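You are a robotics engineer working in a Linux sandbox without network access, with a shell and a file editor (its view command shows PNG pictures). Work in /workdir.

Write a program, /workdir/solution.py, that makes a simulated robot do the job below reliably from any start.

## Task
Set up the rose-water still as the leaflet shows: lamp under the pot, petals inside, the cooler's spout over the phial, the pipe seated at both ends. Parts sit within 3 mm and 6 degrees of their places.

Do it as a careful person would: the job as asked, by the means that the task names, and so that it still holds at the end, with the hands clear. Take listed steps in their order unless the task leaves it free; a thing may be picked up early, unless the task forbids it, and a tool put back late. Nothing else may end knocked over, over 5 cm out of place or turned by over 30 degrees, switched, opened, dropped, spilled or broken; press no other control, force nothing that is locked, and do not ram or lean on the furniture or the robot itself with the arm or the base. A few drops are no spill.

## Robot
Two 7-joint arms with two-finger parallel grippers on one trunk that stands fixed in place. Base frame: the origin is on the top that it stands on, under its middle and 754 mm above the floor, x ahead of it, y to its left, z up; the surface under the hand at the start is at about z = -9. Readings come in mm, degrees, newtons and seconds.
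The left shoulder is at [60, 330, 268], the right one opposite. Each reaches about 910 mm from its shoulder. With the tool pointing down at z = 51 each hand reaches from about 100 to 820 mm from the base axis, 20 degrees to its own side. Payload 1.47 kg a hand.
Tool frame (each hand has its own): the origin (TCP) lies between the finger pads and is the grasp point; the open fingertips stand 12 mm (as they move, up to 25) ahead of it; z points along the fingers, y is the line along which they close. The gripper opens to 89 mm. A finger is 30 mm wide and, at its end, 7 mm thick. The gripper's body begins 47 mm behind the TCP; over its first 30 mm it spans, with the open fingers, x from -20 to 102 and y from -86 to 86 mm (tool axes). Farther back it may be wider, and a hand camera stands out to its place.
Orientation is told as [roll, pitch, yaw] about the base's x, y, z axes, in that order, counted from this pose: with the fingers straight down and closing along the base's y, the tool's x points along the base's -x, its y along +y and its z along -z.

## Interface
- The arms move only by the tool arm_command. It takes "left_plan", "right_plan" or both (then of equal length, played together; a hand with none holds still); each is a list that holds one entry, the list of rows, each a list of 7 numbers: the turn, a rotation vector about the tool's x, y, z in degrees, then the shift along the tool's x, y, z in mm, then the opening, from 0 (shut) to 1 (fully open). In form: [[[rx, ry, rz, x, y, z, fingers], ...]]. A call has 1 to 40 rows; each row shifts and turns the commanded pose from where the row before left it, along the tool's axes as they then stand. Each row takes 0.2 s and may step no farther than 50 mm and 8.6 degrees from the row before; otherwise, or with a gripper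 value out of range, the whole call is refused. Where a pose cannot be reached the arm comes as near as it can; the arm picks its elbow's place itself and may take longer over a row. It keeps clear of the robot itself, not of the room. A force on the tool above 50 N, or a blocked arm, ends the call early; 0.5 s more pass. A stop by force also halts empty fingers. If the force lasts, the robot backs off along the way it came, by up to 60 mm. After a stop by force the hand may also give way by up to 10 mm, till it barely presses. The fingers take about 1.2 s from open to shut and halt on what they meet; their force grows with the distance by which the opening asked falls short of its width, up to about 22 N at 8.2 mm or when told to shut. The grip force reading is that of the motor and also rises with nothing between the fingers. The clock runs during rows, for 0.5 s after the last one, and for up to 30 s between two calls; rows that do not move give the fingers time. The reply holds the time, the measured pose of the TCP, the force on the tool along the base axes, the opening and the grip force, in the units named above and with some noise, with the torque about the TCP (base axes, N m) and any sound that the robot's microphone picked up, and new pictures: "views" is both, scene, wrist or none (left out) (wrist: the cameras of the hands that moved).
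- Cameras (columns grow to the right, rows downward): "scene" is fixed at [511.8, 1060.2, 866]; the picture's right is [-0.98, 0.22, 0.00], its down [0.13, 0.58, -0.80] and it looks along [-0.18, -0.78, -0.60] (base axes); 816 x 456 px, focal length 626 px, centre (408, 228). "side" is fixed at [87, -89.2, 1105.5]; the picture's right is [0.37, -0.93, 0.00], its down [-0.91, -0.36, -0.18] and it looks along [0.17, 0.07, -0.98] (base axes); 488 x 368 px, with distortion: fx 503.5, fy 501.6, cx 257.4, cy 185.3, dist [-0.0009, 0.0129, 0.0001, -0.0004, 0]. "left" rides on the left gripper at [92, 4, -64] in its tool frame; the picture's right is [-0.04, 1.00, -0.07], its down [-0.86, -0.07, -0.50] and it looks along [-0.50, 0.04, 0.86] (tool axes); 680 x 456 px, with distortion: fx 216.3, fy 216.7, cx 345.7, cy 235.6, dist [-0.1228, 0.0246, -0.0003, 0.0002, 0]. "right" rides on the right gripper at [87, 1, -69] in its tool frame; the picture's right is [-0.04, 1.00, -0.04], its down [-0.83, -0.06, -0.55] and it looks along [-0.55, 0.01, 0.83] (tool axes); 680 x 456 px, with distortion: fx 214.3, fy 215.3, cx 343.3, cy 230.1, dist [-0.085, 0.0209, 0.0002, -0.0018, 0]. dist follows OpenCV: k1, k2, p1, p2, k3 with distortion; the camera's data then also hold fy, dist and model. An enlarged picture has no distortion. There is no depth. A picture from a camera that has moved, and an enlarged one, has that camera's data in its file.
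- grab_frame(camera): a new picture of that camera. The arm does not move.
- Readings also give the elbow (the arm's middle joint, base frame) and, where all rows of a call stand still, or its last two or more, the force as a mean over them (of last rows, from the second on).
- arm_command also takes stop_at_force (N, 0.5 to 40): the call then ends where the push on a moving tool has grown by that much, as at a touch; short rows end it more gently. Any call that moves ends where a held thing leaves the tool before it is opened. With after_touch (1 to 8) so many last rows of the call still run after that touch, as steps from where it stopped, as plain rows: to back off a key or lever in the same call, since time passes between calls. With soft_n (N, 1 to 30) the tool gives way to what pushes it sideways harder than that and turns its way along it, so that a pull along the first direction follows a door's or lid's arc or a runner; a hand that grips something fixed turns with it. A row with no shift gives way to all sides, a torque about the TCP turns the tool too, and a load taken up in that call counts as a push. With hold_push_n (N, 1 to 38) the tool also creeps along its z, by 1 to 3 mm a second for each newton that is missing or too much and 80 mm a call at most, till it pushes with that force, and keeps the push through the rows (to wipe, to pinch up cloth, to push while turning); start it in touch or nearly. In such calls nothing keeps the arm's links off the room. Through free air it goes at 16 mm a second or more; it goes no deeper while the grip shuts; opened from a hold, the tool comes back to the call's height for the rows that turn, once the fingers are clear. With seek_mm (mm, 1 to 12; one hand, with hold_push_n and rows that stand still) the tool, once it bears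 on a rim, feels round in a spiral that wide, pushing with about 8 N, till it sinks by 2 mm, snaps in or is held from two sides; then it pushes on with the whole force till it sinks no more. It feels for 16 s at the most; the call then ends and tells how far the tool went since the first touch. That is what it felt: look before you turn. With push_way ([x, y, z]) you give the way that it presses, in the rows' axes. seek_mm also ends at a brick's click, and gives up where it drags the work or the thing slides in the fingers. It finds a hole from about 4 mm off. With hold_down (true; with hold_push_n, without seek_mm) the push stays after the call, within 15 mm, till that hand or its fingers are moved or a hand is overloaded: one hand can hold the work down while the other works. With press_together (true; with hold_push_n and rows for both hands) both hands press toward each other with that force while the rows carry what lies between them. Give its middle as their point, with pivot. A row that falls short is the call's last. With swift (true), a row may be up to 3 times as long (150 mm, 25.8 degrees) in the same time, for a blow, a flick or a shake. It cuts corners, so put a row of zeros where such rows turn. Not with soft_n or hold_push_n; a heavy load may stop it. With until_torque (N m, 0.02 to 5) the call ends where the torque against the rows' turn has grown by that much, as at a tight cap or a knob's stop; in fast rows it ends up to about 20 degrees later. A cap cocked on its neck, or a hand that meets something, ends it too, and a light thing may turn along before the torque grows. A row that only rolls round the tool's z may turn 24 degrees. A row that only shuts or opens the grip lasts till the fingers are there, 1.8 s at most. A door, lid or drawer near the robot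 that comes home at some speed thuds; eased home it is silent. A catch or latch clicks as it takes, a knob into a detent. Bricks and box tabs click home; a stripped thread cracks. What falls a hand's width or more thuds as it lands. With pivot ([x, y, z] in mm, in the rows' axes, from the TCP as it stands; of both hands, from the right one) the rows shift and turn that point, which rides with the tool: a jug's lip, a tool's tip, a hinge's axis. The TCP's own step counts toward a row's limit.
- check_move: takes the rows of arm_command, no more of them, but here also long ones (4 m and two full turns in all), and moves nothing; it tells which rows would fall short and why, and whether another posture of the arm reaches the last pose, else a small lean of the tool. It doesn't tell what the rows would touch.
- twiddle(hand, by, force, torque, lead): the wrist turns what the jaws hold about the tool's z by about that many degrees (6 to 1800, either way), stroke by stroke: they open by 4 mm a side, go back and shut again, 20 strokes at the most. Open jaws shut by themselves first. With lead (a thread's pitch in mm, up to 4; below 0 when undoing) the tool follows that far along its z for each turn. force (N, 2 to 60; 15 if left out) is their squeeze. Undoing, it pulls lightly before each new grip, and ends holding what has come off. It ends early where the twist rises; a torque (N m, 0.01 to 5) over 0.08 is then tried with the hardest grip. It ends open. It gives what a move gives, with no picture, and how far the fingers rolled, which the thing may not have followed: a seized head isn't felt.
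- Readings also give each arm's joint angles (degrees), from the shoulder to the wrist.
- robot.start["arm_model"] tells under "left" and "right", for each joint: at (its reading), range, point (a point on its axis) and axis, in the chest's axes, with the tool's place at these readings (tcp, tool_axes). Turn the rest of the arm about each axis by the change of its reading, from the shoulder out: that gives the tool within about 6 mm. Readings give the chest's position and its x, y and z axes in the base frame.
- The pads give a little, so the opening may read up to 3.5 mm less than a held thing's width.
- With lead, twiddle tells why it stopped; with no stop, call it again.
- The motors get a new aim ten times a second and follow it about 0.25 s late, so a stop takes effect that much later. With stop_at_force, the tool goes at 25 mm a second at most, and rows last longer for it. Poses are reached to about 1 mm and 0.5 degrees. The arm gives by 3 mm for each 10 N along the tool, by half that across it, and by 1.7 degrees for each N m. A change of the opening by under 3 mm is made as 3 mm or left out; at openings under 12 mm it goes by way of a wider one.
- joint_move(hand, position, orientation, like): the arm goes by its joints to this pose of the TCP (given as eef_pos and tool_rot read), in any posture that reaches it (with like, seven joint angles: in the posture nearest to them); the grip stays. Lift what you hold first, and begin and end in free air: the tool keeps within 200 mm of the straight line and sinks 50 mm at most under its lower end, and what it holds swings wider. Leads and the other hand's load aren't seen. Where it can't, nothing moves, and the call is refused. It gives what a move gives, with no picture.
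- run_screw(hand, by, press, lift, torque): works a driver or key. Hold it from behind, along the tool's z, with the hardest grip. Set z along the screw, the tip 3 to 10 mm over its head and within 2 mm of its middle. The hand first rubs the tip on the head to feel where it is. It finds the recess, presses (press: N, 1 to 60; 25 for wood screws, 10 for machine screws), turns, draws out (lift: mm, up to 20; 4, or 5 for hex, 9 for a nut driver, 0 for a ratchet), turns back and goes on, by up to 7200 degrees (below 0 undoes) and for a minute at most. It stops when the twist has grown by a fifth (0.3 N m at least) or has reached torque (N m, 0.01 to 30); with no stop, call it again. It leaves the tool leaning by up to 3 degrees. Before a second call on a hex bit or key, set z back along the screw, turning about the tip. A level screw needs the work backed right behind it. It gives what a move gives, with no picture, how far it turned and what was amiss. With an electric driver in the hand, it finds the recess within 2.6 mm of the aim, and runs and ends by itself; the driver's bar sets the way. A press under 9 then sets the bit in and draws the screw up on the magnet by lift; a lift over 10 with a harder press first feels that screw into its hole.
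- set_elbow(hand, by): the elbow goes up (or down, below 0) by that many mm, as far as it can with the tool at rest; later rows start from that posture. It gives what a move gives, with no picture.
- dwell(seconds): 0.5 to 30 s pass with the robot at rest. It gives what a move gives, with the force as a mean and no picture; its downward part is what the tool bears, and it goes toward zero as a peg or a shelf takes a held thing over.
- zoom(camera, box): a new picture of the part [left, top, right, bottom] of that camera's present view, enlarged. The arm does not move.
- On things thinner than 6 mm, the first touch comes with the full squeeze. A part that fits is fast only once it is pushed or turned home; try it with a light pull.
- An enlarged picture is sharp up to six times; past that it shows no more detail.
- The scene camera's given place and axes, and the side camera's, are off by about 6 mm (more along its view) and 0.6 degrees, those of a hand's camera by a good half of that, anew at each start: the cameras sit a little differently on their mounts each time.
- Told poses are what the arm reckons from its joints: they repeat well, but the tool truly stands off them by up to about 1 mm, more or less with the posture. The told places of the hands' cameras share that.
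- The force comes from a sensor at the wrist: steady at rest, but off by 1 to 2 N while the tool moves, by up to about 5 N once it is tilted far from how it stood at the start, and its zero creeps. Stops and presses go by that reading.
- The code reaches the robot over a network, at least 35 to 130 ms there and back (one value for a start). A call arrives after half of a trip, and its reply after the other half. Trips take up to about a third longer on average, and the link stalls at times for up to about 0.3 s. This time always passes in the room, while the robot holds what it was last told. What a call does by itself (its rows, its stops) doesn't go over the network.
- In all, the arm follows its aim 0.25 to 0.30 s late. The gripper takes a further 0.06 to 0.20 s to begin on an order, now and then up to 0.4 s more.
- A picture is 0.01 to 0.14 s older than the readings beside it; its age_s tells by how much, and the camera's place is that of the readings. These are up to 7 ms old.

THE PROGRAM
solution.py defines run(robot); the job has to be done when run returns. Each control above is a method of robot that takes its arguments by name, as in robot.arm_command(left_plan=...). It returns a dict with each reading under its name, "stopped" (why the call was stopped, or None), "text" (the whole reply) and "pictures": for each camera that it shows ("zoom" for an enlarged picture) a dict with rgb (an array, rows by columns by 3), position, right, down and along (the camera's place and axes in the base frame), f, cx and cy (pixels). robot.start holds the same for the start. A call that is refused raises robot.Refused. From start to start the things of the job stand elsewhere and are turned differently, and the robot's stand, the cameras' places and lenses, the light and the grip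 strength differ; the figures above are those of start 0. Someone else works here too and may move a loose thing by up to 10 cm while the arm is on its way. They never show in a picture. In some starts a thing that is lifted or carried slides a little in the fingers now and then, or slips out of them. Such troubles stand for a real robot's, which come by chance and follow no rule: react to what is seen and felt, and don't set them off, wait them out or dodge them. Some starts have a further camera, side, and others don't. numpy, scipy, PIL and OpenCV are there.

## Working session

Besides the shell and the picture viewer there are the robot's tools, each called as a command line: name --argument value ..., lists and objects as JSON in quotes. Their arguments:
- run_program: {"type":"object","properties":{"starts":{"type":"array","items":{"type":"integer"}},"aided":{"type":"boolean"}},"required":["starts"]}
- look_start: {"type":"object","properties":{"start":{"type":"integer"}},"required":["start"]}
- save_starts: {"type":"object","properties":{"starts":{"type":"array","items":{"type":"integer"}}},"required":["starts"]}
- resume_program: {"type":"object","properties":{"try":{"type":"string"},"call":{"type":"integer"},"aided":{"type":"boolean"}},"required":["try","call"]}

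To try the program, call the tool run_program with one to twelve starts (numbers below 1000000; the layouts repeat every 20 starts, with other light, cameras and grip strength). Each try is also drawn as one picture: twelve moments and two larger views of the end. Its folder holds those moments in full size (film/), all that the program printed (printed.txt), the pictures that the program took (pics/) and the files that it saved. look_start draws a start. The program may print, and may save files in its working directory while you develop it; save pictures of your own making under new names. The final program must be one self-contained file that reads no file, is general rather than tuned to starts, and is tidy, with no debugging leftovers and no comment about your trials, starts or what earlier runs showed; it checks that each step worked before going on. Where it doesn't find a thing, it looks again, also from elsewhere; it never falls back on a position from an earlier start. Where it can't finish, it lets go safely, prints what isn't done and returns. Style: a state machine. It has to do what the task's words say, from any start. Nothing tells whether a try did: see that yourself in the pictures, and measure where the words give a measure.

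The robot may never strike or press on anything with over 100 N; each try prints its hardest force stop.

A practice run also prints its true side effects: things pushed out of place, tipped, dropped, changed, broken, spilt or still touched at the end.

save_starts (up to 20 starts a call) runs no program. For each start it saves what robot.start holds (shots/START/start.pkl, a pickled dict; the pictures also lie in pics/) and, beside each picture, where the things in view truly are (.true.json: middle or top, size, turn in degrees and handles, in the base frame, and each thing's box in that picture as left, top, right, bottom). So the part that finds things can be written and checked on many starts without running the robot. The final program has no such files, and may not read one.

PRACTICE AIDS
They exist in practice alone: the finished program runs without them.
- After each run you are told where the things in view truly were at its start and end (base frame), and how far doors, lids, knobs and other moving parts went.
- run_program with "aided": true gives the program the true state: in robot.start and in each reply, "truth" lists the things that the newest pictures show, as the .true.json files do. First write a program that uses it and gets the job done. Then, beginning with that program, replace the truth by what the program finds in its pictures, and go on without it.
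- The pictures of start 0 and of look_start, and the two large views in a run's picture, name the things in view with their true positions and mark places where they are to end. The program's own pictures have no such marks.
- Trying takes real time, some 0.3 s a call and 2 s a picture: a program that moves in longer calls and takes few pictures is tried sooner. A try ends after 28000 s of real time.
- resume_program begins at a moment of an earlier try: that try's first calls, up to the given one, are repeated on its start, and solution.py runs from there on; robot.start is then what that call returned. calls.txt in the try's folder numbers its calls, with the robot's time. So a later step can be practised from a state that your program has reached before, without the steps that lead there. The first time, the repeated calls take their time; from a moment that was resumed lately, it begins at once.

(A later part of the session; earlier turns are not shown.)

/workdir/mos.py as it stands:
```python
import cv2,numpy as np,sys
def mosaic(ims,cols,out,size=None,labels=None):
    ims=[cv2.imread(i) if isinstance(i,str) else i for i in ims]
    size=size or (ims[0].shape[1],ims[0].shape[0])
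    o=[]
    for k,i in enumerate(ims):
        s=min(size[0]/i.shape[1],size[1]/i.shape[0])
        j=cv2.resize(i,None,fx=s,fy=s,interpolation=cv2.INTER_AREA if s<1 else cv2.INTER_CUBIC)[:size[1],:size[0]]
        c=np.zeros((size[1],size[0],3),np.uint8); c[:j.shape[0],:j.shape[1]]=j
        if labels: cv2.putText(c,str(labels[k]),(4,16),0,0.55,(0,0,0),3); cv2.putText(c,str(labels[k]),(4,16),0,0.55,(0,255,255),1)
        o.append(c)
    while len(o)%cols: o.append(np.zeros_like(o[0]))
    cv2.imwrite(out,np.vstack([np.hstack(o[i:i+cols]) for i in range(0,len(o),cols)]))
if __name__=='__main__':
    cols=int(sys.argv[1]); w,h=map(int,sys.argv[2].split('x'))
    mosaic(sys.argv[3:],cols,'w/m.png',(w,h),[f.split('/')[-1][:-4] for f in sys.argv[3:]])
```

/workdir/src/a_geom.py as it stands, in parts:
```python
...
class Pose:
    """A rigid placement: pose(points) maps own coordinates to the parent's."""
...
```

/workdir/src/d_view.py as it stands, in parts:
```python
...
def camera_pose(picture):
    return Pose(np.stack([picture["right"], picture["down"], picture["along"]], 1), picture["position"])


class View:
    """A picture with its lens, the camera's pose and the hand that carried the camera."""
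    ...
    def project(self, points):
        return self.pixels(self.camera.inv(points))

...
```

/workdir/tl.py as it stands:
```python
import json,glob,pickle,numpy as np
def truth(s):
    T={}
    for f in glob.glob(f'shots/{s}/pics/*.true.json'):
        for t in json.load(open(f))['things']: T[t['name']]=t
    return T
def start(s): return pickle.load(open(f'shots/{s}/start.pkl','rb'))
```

```bash
cd /workdir && wc -l src/*; tail -22 runs/010_start9/log.txt | cut -c1-200; grep -v swing runs/010_start17/log.txt | grep -v '{} $' | sed 's/ j \[[^]]*\]//' | cut -c1-230
```

```text
  118 src/a_geom.py
  146 src/b_shape.py
  133 src/c_parts.py
   40 src/c_robot.py
  142 src/d_view.py
  145 src/e_find.py
  141 src/f_arm.py
  143 src/g_plan.py
  383 src/h_job.py
 1391 total
  swing r [ 154. -144.  250.]  [ 61. -57.   2. 155.   1.  82.  -3.]
  swing r [ 243. -316.  250.]  [  4. -69.   0. 160.   0.  84.  -2.]
  fit#1 stand 2 q 0.85 dx [ 0.54 -0.53  1.11 -0.03  0.05 -0.06] [-0.01 -0.05  0.06 -0.22] at [ 258.79 -180.96   -1.93] tilt 0.1 yaw 5.5
  search#2 pot 1 0.79 (array([280.05, 271.7 ,  53.49]), 0.5, 0) 0.8s
  search#3 cooler 1 0.72 (array([ 330.5 , -374.81,   61.57]), 0.6, -114) 5.4s
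  search#4 dome 1 0.79 (array([315.75, 141.44,  36.61]), 0.4, 0) 0.4s
  search#5 phial 1 0.72 (array([ 262.12, -564.88,   30.57]), 1.3, 0) 0.2s
  search#6 basket 1 0.77 (array([227.92,  72.02,  37.26]), 0.4, 0) 0.4s
  search#7 lamp 1 0.78 (array([170.69, 134.99,  24.37]), 0.2, 0) 1.0s
  search#8 pipe 1 0.66 (array([ 437.42, -422.41,   34.05]), 4.5, -86) 4.4s
== CHOOSE stand t=76.4 real=76
== LOCATE lamp t=76.4 real=76
  REFUSED joint_move it found no way there; nothing moved
  swing r [ 57. 116. 248.] FAILED [  4. -69.   0. 160.   0.  84.  -2.]
  swing r [260.   0. 248.]  [ 55. -28.   3. 145.   2.  48.  -3.]
  REFUSED joint_move it found no way there; nothing moved
  swing r [158. 176. 248.] FAILED [ 55. -28.   3. 145.   2.  48.  -3.]
  swing r [165. -38. 248.]  [ 70. -68.   0. 176.   2.  34.  -3.]
PRINT lamp: no hand gets a view of the lamp
== RECOVER lamp t=95.7 real=90
== FINISH lamp t=95.7 real=90
  swing r [ 176. -649.  388.]  [-68. -25.  -1. 115.  -1.  91.   1.]
== PREPARE stand t=0 real=0
  mount [ 4.2  -1.55 -2.47] [ 0.1   0.12 -0.08] 0.91
  mount [-1.28  0.41  3.14] [-0.1  -0.05  0.27] 0.93
== SURVEY stand t=42.9 real=32
  search#0 stand 1 0.58 (array([260.19, -92.36,  40.76]), 1.5, 163) 7.4s
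  fit#1 stand 2 q 0.91 dx [-3.89  0.41 -2.84 -0.07 -0.04  0.45] [ 0.03 -0.03 -0.68 -0.53] at [256.52 -92.15  -4.93] tilt 0.1 yaw 163.4
  search#2 pot 1 0.76 (array([392.99, 346.09,  48.92]), 0.6, 0) 0.8s
  search#3 cooler 1 0.71 (array([ 333.6 , -309.22,   59.65]), 0.4, -155) 4.8s
  search#4 dome 1 0.77 (array([336.2 , 205.53,  32.66]), 0.9, 0) 0.6s
  search#5 phial 1 0.59 (array([ 230.29, -434.47,   33.24]), 0.3, 0) 0.3s
  search#6 phial 1 0.57 (array([ 228.71, -436.48,   30.77]), 7.7, 16) 3.9s
  search#7 phial 1 0.26 (array([ 228.54, -441.34,   21.3 ]), 91.4, -20) 3.7s
  search#8 basket 1 0.68 (array([237.72, 191.14,  33.42]), 2.0, 0) 0.3s
  search#9 lamp 1 0.82 (array([301.16, 289.19,  18.39]), 0.7, 0) 0.7s
  search#10 pipe 1 0.71 (array([ 424.12, -334.93,   31.67]), 4.0, -77) 4.4s
== CHOOSE stand t=76.3 real=84
== LOCATE lamp t=76.3 real=84
  fit#11 lamp 2 q 0.95 dx [-0.21  0.63  2.1   0.61 -0.31 -0.03] [ 0.   -0.31 -0.32 -0.28] at [301.11 289.9    1.69] tilt 0.1 
  search#12 lamp 1 0.91 (array([300.98, 289.89,  20.63]), 0.1, 0) 0.3s
  fit#13 pot 1 q 0.80 dx [ 0.37  2.81  0.89 -0.12 -0.47  0.02]  at [393.5  348.54  -0.97] tilt 0.5 
  fit#14 dome 1 q 0.80 dx [-1.76 -0.21  0.94  2.44 -3.49  0.07]  at [336.63 206.56   0.39] tilt 4.2 
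  fit#15 basket 1 q 0.82 dx [-0.3   0.88  0.32  0.34 -0.05  0.  ]  at [237.12 191.46   1.66] tilt 1.7 
  fit#16 lamp 1 q 0.69 dx [ 0.28 -0.48  0.24 -0.89 -0.05 -0.01]  at [301.41 289.13   1.93] tilt 0.9 
== APPROACH lamp t=105.5 real=103
== GRASP lamp t=111.8 real=108
  fit#17 dome 1 q 0.74 dx [-2.01  0.34  0.9   0.95 -0.35  0.03]  at [334.55 206.24   0.26] tilt 0.7 
  fit#18 basket 1 q 0.74 dx [-4.76 -1.2  -2.08  1.97 -2.55  0.11]  at [234.06 190.3   -0.73] tilt 1.7 
  fit#19 lamp 1 q 0.80 dx [-0.3   0.06  0.4   0.04 -0.11 -0.  ]  at [300.84 289.97   2.09] tilt 0.3 
  fit#20 lamp 1 q 0.99 dx [-0.72  0.2   0.12 -0.13  0.08 -0.  ]  at [300.36 290.06   1.81] tilt 0.2 
  follow l 2 -> [296.3 290.7  49.8] err 0.4 w 34.0 F [-0.3  0.4  0.5] {'step': 5, 'stop_at_force': 5} 
  follow l 1 -> [296.4 290.9  74.3] err 0.6 w 17.7 F [-0.1  0.5 -0.6] {'step': 6} 
  fit#21 lamp 1 q 0.99 dx [-0.51  0.33 -0.16  0.04 -0.2  -0.18]  at [11.52 -0.12 46.44] tilt 170.1 
  fit#22 lamp 1 q 0.99 dx [-0.52  0.32 -0.16  0.04 -0.24 -0.19]  at [11.5  -0.12 46.44] tilt 170.1 
== CARRY lamp t=121.0 real=117
  follow l 15 -> [298.  -58.4 124.8] err 2.2 w 17.7 F [-0.4  0.5 -0.4] {'step': 30} 
  follow l 4 -> [ 335.7 -113.2  124.2] err 1.1 w 17.7 F [-0.3  0.4 -0.4] {'step': 30} 
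== SEAT lamp t=127.8 real=125
  fit#23 stand 2 q 0.90 dx [ 0.5   1.38 -0.04 -0.06 -0.04 -0.09] [ 0.   -0.04 -0.04 -0.02] at [257.05 -90.82  -4.96] tilt 0.2 yaw 163.3
  fit#24 lamp 1 q 0.98 dx [ 0.18  0.06 -0.06 -0.14 -0.28  0.12]  at [11.61 -0.01 46.38] tilt 170.4 
  fit#25 lamp 1 q 0.98 dx [ 0.19  0.06 -0.09 -0.14 -0.35  0.12]  at [11.61 -0.01 46.36] tilt 170.5 
  follow l 2 -> [ 333.8 -110.7   69.9] err 1.3 w 17.7 F [-0.6  0.3 -0.6] {'step': 5, 'stop_at_force': 5} 
  follow l 1 -> [ 334.4 -111.4   59.8] err 5.3 w 17.7 F [-0.6  0.4  0.4] {'step': 0.9, 'stop_at_force': 3} stopped in row 15 (left hand): the force on the tool changed by as much as was asked; the commanded pose now lies on the ro
PRINT short 1.2583251256557937 [-0.6  0.4  0.4]
  follow l 1 -> [ 334.6 -111.2   79.7] err 0.3 w 26.4 F [-0.4  0.4  0.1] {'step': 8} 
== CHECK lamp t=138.8 real=136
  fit#26 lamp 1 q 0.91 dx [ 0.41 -0.47  0.4   0.13  0.1  -0.  ]  at [ 336.82 -115.33   12.45] tilt 0.2 
PRINT lamp: 1.7 mm and 0.0 degrees off its seat
== CHOOSE lamp t=138.8 real=137
== LOCATE phial t=138.8 real=137
  fit#27 phial 2 q 0.97 dx [ 0.04  2.07  0.51 -0.01 -0.15  0.06] [ 0.   -0.17  1.65 -0.05] at [ 230.32 -432.4     2.12] tilt 0.1 
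  search#28 phial 1 0.89 (array([ 230.36, -432.41,   33.76]), 0.1, 0) 0.2s
  fit#29 cooler 1 q 0.76 dx [ 1.07  2.68 -1.21 -0.08  0.44  1.78]  at [ 349.16 -306.64    0.76] tilt 0.6 yaw -153.4
  fit#30 phial 1 q 0.74 dx [ 0.21  0.46 -1.59  0.01  0.25  0.01]  at [ 230.39 -431.94    0.53] tilt 0.4 
== APPROACH phial t=151.3 real=147
== GRASP phial t=158.4 real=153
  fit#31 phial 1 q 0.89 dx [-0.67 -0.74 -1.22 -0.15 -0.03  0.  ]  at [ 229.67 -433.22    0.9 ] tilt 0.1 
  fit#32 phial 1 q 0.98 dx [ 0.02 -1.02  0.1   0.03  0.09 -0.  ]  at [ 230.3  -433.41    2.22] tilt 0.2 
  follow r 2 -> [ 225.5 -431.1   81.8] err 0.7 w 36.5 F [-0.5 -0.8  0. ] {'step': 5, 'stop_at_force': 5} 
  follow r 1 -> [ 225.1 -430.8  106.9] err 0.5 w 21.3 F [-0.7 -0.8 -0.9] {'step': 6} 
  fit#33 phial 1 q 0.87 dx [-0.45 -0.13 -0.05  0.48 -0.13 -0.47]  at [18.61 -0.6  77.29] tilt 170.3 
  fit#34 phial 1 q 0.87 dx [-0.47 -0.13 -0.04  0.49 -0.14 -0.47]  at [18.59 -0.6  77.3 ] tilt 170.3 
== CARRY phial t=167.7 real=161
  follow r 17 -> [ 84.8 -78.2 314.5] err 0.9 w 21.3 F [ 0.1 -0.7 -0.4] {'step': 30} 
  follow r 10 -> [146.3 -59.6 179.6] err 1.2 w 21.3 F [-0.5 -0.7 -0.6] {'step': 30} 
== SEAT phial t=178.1 real=172
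  fit#35 stand 2 q 0.89 dx [-1.3  -0.05 -0.01  0.02  0.06  0.14] [ 0.    0.57  0.19 -0.11] at [255.71 -90.85  -4.98] tilt 0.1 yaw 163.5
  fit#36 phial 1 q 0.91 dx [ 0.03  0.01 -0.03 -0.   -0.06 -0.01]  at [18.61 -0.59 77.26] tilt 170.4 
  fit#37 phial 1 q 0.91 dx [ 0.04  0.01 -0.04 -0.   -0.07 -0.  ]  at [18.61 -0.59 77.26] tilt 170.4 
  follow r 2 -> [145.2 -62.  101.3] err 1.3 w 21.3 F [-0.2 -0.5 -0.5] {'step': 5, 'stop_at_force': 5} 
  follow r 1 -> [145.8 -61.3  97.1] err 11.2 w 21.3 F [-1.4  0.2 -0.6] {'step': 0.9, 'stop_at_force': 3} stopped in row 8 (right hand): the force on the tool changed by as much as was asked; the commanded pose now lies on the row'
PRINT short 7.2191094075444076 [-1.4  0.2 -0.6]
  follow r 1 -> [145.8 -61.9 117.2] err 0.8 w 30.0 F [-0.3 -0.3 -0.4] {'step': 8} 
== CHECK phial t=188.9 real=182
  fit#38 phial 1 q 0.95 dx [-0.02  0.56 -4.76  0.04  0.29  0.01]  at [151.23 -59.5   13.07] tilt 0.1 
PRINT phial: 2.6 mm and 0.1 degrees off its seat
== CHOOSE phial t=188.9 real=183
== LOCATE pot t=188.9 real=183
  fit#39 pot 2 q 0.94 dx [-0.81  0.49  2.75  0.05 -0.65  0.21] [ 0.   -0.09  1.78  0.12] at [392.48 346.37   0.89] tilt 0.4 
  search#40 pot 1 0.91 (array([392.34, 346.57,  51.7 ]), 0.4, 0) 0.3s
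  fit#41 pot 1 q 0.79 dx [ 0.08  1.25 -2.72 -0.32  0.02  0.01]  at [392.55 347.33  -1.83] tilt 0.7 
  fit#42 dome 1 q 0.89 dx [-0.52  0.72 -0.11  1.05 -0.87  0.03]  at [336.35 206.68  -0.75] tilt 1.3 
  fit#43 basket 1 q 0.75 dx [-0.23  0.43  0.27  1.25  0.56 -0.03]  at [236.85 191.53   1.61] tilt 1.5 
== APPROACH pot t=200.7 real=193
== GRASP pot t=205.6 real=196
  fit#44 pot 1 q 0.78 dx [-1.68 -0.62 -0.49  0.34  0.09  0.02]  at [390.72 346.05   0.4 ] tilt 0.1 
  fit#45 dome 1 q 0.73 dx [-2.56 -0.72 -0.43  1.23 -1.08  0.06]  at [334.42 205.35  -1.06] tilt 1.5 
  fit#46 pot 1 q 0.97 dx [-1.42 -0.51  0.02  0.23  0.22  0.01]  at [390.87 346.05   0.91] tilt 0.1 
  follow l 2 -> [391.1 346.8  97.1] err 0.7 w 73.5 F [-0.3  0.7  0.2] {'step': 5, 'stop_at_force': 5} 
  follow l 1 -> [391.1 346.4 121.4] err 0.9 w 56.4 F [ 0.2  0.2 -3. ] {'step': 6} 
  fit#47 pot 1 q 0.96 dx [-0.18 -0.44 -0.94 -0.07  0.06 -0.03]  at [-0.71  0.19 95.35] tilt 179.8 
  fit#48 pot 1 q 0.96 dx [-0.18 -0.44 -0.96 -0.07  0.05 -0.03]  at [-0.71  0.19 95.34] tilt 179.8 
== CARRY pot t=215.2 real=205
  follow l 19 -> [292.1 -67.7 195.9] err 1.5 w 56.4 F [ 0.   0.1 -3.3] {'step': 30} 
  follow l 3 -> [ 336.7 -114.7  172. ] err 0.9 w 56.4 F [-0.2  0.5 -3.2] {'step': 30} 
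== SEAT pot t=223.0 real=214
  fit#49 stand 2 q 0.88 dx [ 1.48 -0.49 -0.26 -0.02 -0.03 -0.15] [ 0.    0.    0.01 -0.  ] at [257.21 -91.35  -5.24] tilt 0.1 yaw 163.3
  fit#50 pot 1 q 0.90 dx [ 0.75  0.15 -0.28 -0.13  0.37 -0.02]  at [ 0.37  0.46 95.07] tilt 179.7 
  fit#51 pot 1 q 0.91 dx [ 0.77  0.15 -0.3  -0.14  0.38 -0.01]  at [ 0.4   0.46 95.05] tilt 179.7 
  follow l 2 -> [ 336.4 -114.4  163.4] err 0.7 w 56.4 F [-0.2  0.3 -2.8] {'step': 5, 'stop_at_force': 5} 
  follow l 1 -> [ 336.3 -114.3  149.2] err 10.4 w 56.4 F [-0.1  0.8 -3. ] {'step': 0.9, 'stop_at_force': 3} stopped in row 19 (left hand): the force on the tool changed by as much as was asked; the commanded pose now lies on the r
PRINT short 2.3986880681850886 [-0.1  0.8 -3. ]
  follow l 1 -> [ 336.  -114.4  169.6] err 0.5 w 65.9 F [-0.2  0.4 -0.1] {'step': 8} 
== CHECK pot t=233.2 real=224
  fit#52 pot 1 q 0.93 dx [-0.01  0.32 -1.29 -0.29  0.03  0.  ]  at [ 336.62 -115.13   53.25] tilt 0.6 
PRINT pot: 1.6 mm and 0.5 degrees off its seat
== CHOOSE pot t=233.2 real=225
== LOCATE basket t=233.2 real=225
  fit#53 basket 2 q 0.85 dx [-0.17  0.85 -0.37  1.63 -0.93  0.03] [ 0.   -0.18  0.39 -0.29] at [237.74 192.16   0.96] tilt 0.3 
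  search#54 basket 1 0.80 (array([237.7 , 192.27,  33.26]), 0.3, 0) 0.2s
  fit#55 dome 1 q 0.78 dx [ 0.48  1.87 -0.22  0.16  0.87 -0.01]  at [336.33 207.31  -0.86] tilt 0.8 
  fit#56 basket 1 q 0.73 dx [ 0.25  0.69 -0.98  0.6  -1.57  0.01]  at [238.87 193.2   -0.01] tilt 1.7 
== APPROACH basket t=241.3 real=232
== GRASP basket t=247.5 real=237
  fit#57 dome 1 q 0.81 dx [-1.27  2.16  1.32  0.58  0.14  0.01]  at [335.   207.84   0.68] tilt 0.3 
  fit#58 basket 1 q 0.75 dx [-1.38  1.05 -0.17  0.09 -0.17  0.  ]  at [236.45 193.26   0.79] tilt 0.3 
  fit#59 basket 1 q 0.98 dx [-0.9   0.63  0.5   0.1   0.01 -0.  ]  at [236.83 192.85   1.46] tilt 0.2 
  follow l 2 -> [233.3 195.8  78.6] err 0.2 w 28.9 F [-0.2  0.2  0.3] {'step': 5, 'stop_at_force': 5} 
  follow l 1 -> [233.9 196.  103.9] err 0.8 w 12.7 F [-0.6  0.3 -0.3] {'step': 6} 
  fit#60 basket 1 q 0.93 dx [-0.41 -0.22 -0.1   0.12 -0.09 -0.06]  at [17.49 -0.02 74.87] tilt 169.9 
  fit#61 basket 1 q 0.93 dx [-0.41 -0.22 -0.09  0.12 -0.09 -0.06]  at [17.48 -0.02 74.88] tilt 169.9 
== CARRY basket t=256.2 real=246
  follow l 12 -> [311.1 -50.3 241.5] err 1.9 w 12.7 F [-0.2  0.7 -0.4] {'step': 30} 
  follow l 3 -> [ 335.3 -109.8  243.7] err 0.4 w 12.7 F [-0.4  0.6 -0.4] {'step': 30} 
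== SEAT basket t=263.6 real=254
  fit#62 pot 2 q 0.93 dx [0.1  0.35 0.29 0.15 0.1  0.  ] [ 0.   -0.33  0.12  0.07] at [ 336.63 -114.65   53.53] tilt 0.5 
  fit#63 basket 1 q 0.91 dx [ 0.13  0.03 -0.39 -0.05 -0.25  0.04]  at [17.49  0.04 74.5 ] tilt 170.2 
  fit#64 basket 1 q 0.91 dx [ 0.15  0.03 -0.41 -0.05 -0.27  0.04]  at [17.5   0.04 74.48] tilt 170.2 
  follow l 2 -> [ 334.5 -108.1  235.5] err 1.0 w 12.7 F [-0.3  0.4 -0.2] {'step': 5, 'stop_at_force': 5} 
  follow l 1 -> [ 336.  -110.2  187. ] err 29.2 w 12.7 F [-0.3  0.8  0.2] {'step': 0.9, 'stop_at_force': 3} stopped in row 15 (left hand): the force on the tool changed by as much as was asked; the commanded pose now lies on the r
PRINT short 4.186476116070448 [-0.3  0.8  0.2]
  follow l 1 -> [ 335.8 -110.9  207.2] err 0.9 w 21.3 F [ 0.   0.4 -0.1] {'step': 8} 
== CHECK basket t=281.6 real=271
  fit#65 basket 1 q 0.88 dx [ 0.2  -0.48 -0.2   0.04 -0.24 -0.  ]  at [ 337.29 -115.46  110.42] tilt 0.4 
PRINT basket: 4.3 mm and 0.2 degrees off its seat
== CHOOSE basket t=281.6 real=272
== LOCATE dome t=281.6 real=272
  fit#66 dome 2 q 0.91 dx [-0.49  1.13  0.82  0.62  0.21  0.06] [0.   0.1  0.84 0.08] at [335.74 206.84   0.18] tilt 0.2 
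  search#67 dome 1 0.84 (array([335.63, 206.87,  33.61]), 0.2, 0) 0.2s
  fit#68 dome 1 q 0.81 dx [-0.15 -0.04 -0.39 -1.54  0.18 -0.  ]  at [335.49 205.9   -0.2 ] tilt 1.7 
== APPROACH dome t=290.6 real=280
== GRASP dome t=295.7 real=284
  fit#69 dome 1 q 0.79 dx [-1.89  0.85 -1.1   0.41  0.24  0.01]  at [333.71 207.92  -0.92] tilt 0.2 
  fit#70 dome 1 q 0.96 dx [-0.96  0.23  0.45 -0.02 -0.06  0.  ]  at [334.82 207.06   0.63] tilt 0.3 
  follow l 2 -> [334.5 207.3  79.9] err 0.4 w 33.2 F [-0.4  0.4  0. ] {'step': 5, 'stop_at_force': 5} 
  follow l 1 -> [335.  207.4 105.1] err 0.5 w 17.7 F [-0.4  0.4 -0.8] {'step': 6} 
  fit#71 dome 1 q 0.95 dx [-0.41 -0.07 -0.49  0.11 -0.17 -0.  ]  at [-0.54 -0.   78.78] tilt 179.8 
  fit#72 dome 1 q 0.94 dx [-0.4  -0.07 -0.52  0.11 -0.19  0.  ]  at [-0.55 -0.   78.76] tilt 179.8 
== CARRY dome t=304.0 real=292
  follow l 13 -> [293.8 -64.  245.4] err 0.8 w 17.7 F [-0.1  0.1 -0.9] {'step': 30} 
  follow l 3 -> [ 337.4 -114.   265.9] err 0.8 w 17.7 F [-0.5  0.4 -0.8] {'step': 30} 
== SEAT dome t=311.0 real=301
  fit#73 pot 2 q 0.94 dx [ 0.07 -0.6  -0.11  0.05  0.12 -0.  ] [ 0.   -0.14  0.12  0.02] at [ 336.6  -115.21   53.42] tilt 0.4 
  fit#74 dome 1 q 0.90 dx [ 0.14  0.11 -0.15 -0.12 -0.04 -0.01]  at [-0.43  0.18 78.63] tilt 179.7 
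  fit#75 dome 1 q 0.90 dx [ 0.16  0.11 -0.18 -0.11 -0.07 -0.01]  at [-0.43  0.17 78.6 ] tilt 179.7 
  follow l 2 -> [ 337.6 -113.6  238.2] err 0.9 w 17.7 F [-0.7  0.3 -0.8] {'step': 5, 'stop_at_force': 5} 
  follow l 1 -> [ 337.3 -114.1  222.2] err 6.2 w 17.7 F [-0.6  0.1  0.4] {'step': 0.9, 'stop_at_force': 3} stopped in row 21 (left hand): the force on the tool changed by as much as was asked; the commanded pose now lies on the ro
PRINT short 0.19288652451642624 [-0.6  0.1  0.4]
  follow l 1 -> [ 337.3 -113.9  242.8] err 0.6 w 27.2 F [-0.3  0.5 -0.2] {'step': 8} 
== CHECK dome t=322.4 real=314
  fit#76 dome 1 q 0.84 dx [ 0.06 -0.33 -0.38 -0.13  0.4  -0.  ]  at [ 336.76 -114.98  143.19] tilt 0.8 
PRINT dome: 0.5 mm and 0.5 degrees off its seat
== CHOOSE dome t=322.4 real=315
== LOCATE cooler t=322.4 real=315
  fit#77 cooler 2 q 0.93 dx [-0.01  0.04  0.4   0.27  0.13  1.88] [ 0.   -0.73  0.55 -0.22] at [ 348.39 -308.89    2.46] tilt 0.1 yaw -153.3
  search#78 cooler 1 0.88 (array([ 334.04, -309.55,   60.06]), 0.1, -153) 0.8s
  fit#79 cooler 1 q 0.82 dx [ 0.31  1.03 -1.45 -0.2  -0.23 -2.6 ]  at [ 348.95 -308.72    1.07] tilt 0.3 yaw -155.9
  fit#80 pipe 1 q 0.84 dx [ 1.67  0.47  0.17  1.4  -2.05  0.01]  at [ 425.42 -333.83   -1.54] tilt 2.1 yaw -77.0
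== APPROACH cooler t=335.7 real=326
== GRASP cooler t=342.3 real=331
  fit#81 cooler 1 q 0.88 dx [ 0.68 -0.95 -0.66 -0.13 -0.01 -0.44]  at [ 349.08 -310.08    1.8 ] tilt 0.2 yaw -153.8
  fit#82 pipe 1 q 0.82 dx [ 0.37  0.68  0.82  0.16 -1.5  -0.37]  at [ 423.81 -334.33   -0.9 ] tilt 2.5 yaw -77.4
  fit#83 cooler 1 q 0.97 dx [ 0.72 -0.87  0.02 -0.18  0.05 -0.13]  at [ 349.06 -309.98    2.47] tilt 0.3 yaw -153.4
  follow r 2 -> [ 348.3 -309.6   86.3] err 1.1 w 72.4 F [-0.4 -0.8  0. ] {'step': 5, 'stop_at_force': 5} 
  follow r 1 -> [ 348.8 -309.8  111.9] err 0.6 w 55.7 F [-0.1 -0.7 -2.3] {'step': 6} 
  fit#84 cooler 1 q 0.96 dx [ 0.31 -0.29  0.11  0.04 -0.03 -1.08]  at [ 0.64 -0.23 84.05] tilt 179.8 yaw -158.0
  fit#85 cooler 1 q 0.96 dx [ 0.31 -0.29  0.11  0.04 -0.03 -1.08]  at [ 0.65 -0.23 84.05] tilt 179.8 yaw -158.0
== CARRY cooler t=352.8 real=340
  follow r 14 -> [144.8 -82.7 183.7] err 0.4 w 55.7 F [-0.1 -0.9 -2.4] {'step': 30} 
  follow r 3 -> [209.3 -77.1 183.4] err 0.1 w 55.7 F [-0.3 -0.9 -2. ] {'step': 30} 
== SEAT cooler t=359.4 real=346
  fit#86 stand 2 q 0.85 dx [-1.16  0.53  0.11  0.01  0.03  0.08] [ 0.    0.04  0.01 -0.  ] at [256.03 -90.82  -5.12] tilt 0.1 yaw 163.4
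  fit#87 cooler 1 q 0.91 dx [ 0.17 -0.03 -0.01  0.03  0.13 -0.1 ]  at [ 0.94 -0.31 84.01] tilt 179.8 yaw -158.1
  fit#88 cooler 1 q 0.91 dx [ 0.18 -0.03 -0.01  0.03  0.14 -0.1 ]  at [ 0.95 -0.31 84.01] tilt 179.8 yaw -158.1
  follow r 2 -> [207.9 -76.4 175.4] err 0.3 w 55.7 F [ 0.1 -0.8 -2.3] {'step': 5, 'stop_at_force': 5} 
  follow r 1 -> [207.6 -76.8 165.4] err 5.3 w 55.7 F [-0.1 -0.6 -2.1] {'step': 0.9, 'stop_at_force': 3} stopped in row 14 (right hand): the force on the tool changed by as much as was asked; the commanded pose now lies on the row'
PRINT short 1.3087001898351174 [-0.1 -0.6 -2.1]
  follow r 1 -> [208.1 -76.4 185.5] err 0.6 w 64.8 F [-0.1 -0.7  0. ] {'step': 8} 
== CHECK cooler t=368.7 real=355
  fit#89 cooler 1 q 0.94 dx [ 0.38 -0.59 -0.33  0.18  0.29 -0.3 ]  at [208.66 -77.63  80.98] tilt 0.3 yaw 163.0
PRINT cooler: 1.3 mm and 0.5 degrees off its seat
== CHOOSE cooler t=368.7 real=356
== LOCATE pipe t=368.7 real=356
  fit#90 pipe 2 q 0.91 dx [ 1.77 -1.05  4.    0.54 -3.77 -0.54] [ 0.   -0.14  0.26 -0.52] at [ 426.53 -335.84    2.28] tilt 0.2 yaw -77.5
  search#91 pipe 1 0.90 (array([ 426.63, -335.85,   35.97]), 0.0, -78) 0.5s
  fit#92 pipe 1 q 0.86 dx [-0.44  0.01 -0.4  -0.82  2.   -0.68]  at [ 424.92 -336.3     1.91] tilt 2.3 yaw -78.2
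== APPROACH pipe t=377.9 real=365
== GRASP pipe t=384.8 real=369
  fit#93 pipe 1 q 0.92 dx [ 0.71  0.12 -1.4  -0.16 -0.   -0.22]  at [ 427.25 -335.82    0.88] tilt 0.2 yaw -77.8
  fit#94 pipe 1 q 0.98 dx [ 0.93  0.32 -0.25  0.43 -0.22 -0.01]  at [ 427.59 -335.27    2.03] tilt 0.4 yaw -77.6
  follow r 2 -> [ 427.3 -335.2   71.7] err 0.7 w 24.9 F [-0.3 -0.6  0.1] {'step': 5, 'stop_at_force': 5} 
  follow r 1 -> [ 427.7 -335.2   97. ] err 0.6 w 8.7 F [-0.1 -0.6 -0.3] {'step': 6} 
  fit#95 pipe 1 q 0.95 dx [ 0.13 -0.28  0.01 -0.16  0.23  0.2 ]  at [-0.25  0.18 69.68] tilt 179.6 yaw 180.0
  fit#96 pipe 1 q 0.95 dx [ 0.25 -0.35  0.09 -0.15  0.76  0.29]  at [ 0.18  0.1  69.75] tilt 179.1 yaw -180.0
== CARRY pipe t=394.1 real=377
  follow r 16 -> [285.2 -54.4 256.1] err 1.7 w 8.7 F [-0.4 -0.6 -0.4] {'step': 30} 
  follow r 4 -> [ 260.7 -138.5  256. ] err 1.0 w 8.7 F [ 0.1 -0.9 -0.5] {'step': 30} 
  follow r 3 -> [274.  -95.8 291.2] err 0.7 w 8.7 F [ 0.  -0.6 -0.9] {'step': 30} 
== SEAT pipe t=407.5 real=391
  fit#97 dome 3 q 0.89 dx [-0.06  0.48 -0.3   0.28 -0.27 -0.  ] [ 0.   -0.04 -0.06  0.02  0.02  0.03 -0.  ] at [ 336.86 -114.33  142.89] tilt 0.4 
  fit#98 cooler 3 q 0.88 dx [-0.19  0.32 -0.68 -0.04 -0.51  0.04] [ 0.   -0.01 -0.03  0.02  0.02 -0.   -0.02] at [208.98 -77.34  80.45] tilt 0.3 yaw 163.1
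  fit#99 pipe 1 q 0.85 dx [ 0.19 -0.26 -0.46 -0.09  0.33  0.09]  at [ 0.13 -0.03 69.22] tilt 179.2 yaw -179.9
  fit#100 pipe 1 q 0.85 dx [ 0.15 -0.1  -2.02 -0.14 -0.68 -0.04]  at [-0.5   0.16 67.66] tilt 179.4 yaw 179.9
  follow r 2 -> [272.6 -96.3 269.7] err 0.3 w 8.7 F [-0.2 -0.5 -0.4] {'step': 5, 'stop_at_force': 5} 
  follow r 1 -> [272.4 -96.4 265.5] err 19.5 w 8.7 F [ 0.1 -0.8 -0.3] {'step': 0.9, 'stop_at_force': 3} stopped in row 8 (right hand): the force on the tool changed by as much as was asked; the commanded pose now lies on the row's
PRINT short 11.509765484647403 [ 0.1 -0.8 -0.3]
  follow r 1 -> [272.  -96.5 285.7] err 0.4 w 17.3 F [-0.1 -0.2 -0.2] {'step': 8} 
== CHECK pipe t=416.2 real=400
  fit#101 pipe 1 q 0.75 dx [-0.77  0.31  0.57 -0.29 -0.97  0.05]  at [272.31 -95.89 196.86] tilt 1.6 yaw 163.9
PRINT pipe: 12.1 mm and 1.2 degrees off its seat
== CHOOSE pipe t=416.2 real=401
== FINISH pipe t=416.2 real=401
```

View /workdir/runs/010_start17/film.png

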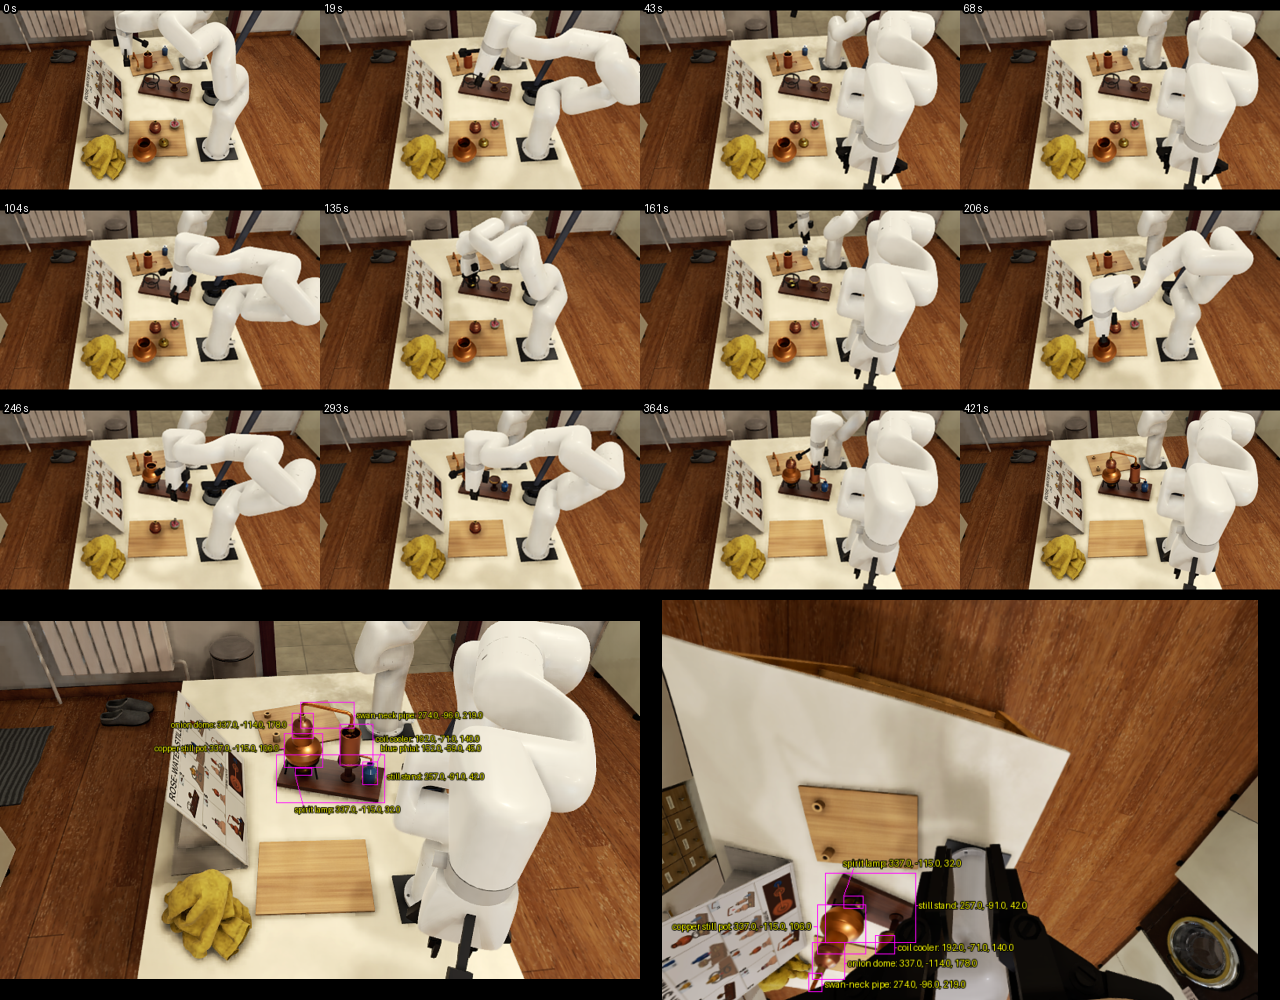

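```bash
cd /workdir && grep -m1 -o 'stopped in row.*' runs/010_start17/log.txt; ls runs/010_start17; grep -n -m3 -A3 'stop_at' runs/010_start17/calls.txt | cut -c1-400; cat > w/mast.py <<'E'
import sys; sys.path.insert(0,'.')
from lib import *
from tl import start
ims=[];lab=[]
for s in (0,2,3,5,9,11,14,17,25):
    p=start(s)['pictures']; c=p['scene']; v=View(c,camera_pose(c),Pose(),0); im=v.rgb[...,::-1].copy()
    for q in v.project(np.linspace((0,0,0),(0,0,700),8)): cv2.circle(im,tuple(q.round().astype(int)),3,(0,0,255),-1)
    ims.append(im); lab.append(f"{s} {np.round(c['position'])} {np.round(p['side']['position']) if 'side' in p else ''}")
mosaic(ims,3,'w/m.png',(600,336),lab)
E
python3 w/mast.py
```

```text
stopped in row 15 (left hand): the force on the tool changed by as much as was asked; the commanded pose now lies on the row's line, as far along as the tool got
calls.txt
film
film.png
fits.pkl
log.txt
pics
printed.txt
solution.py
```

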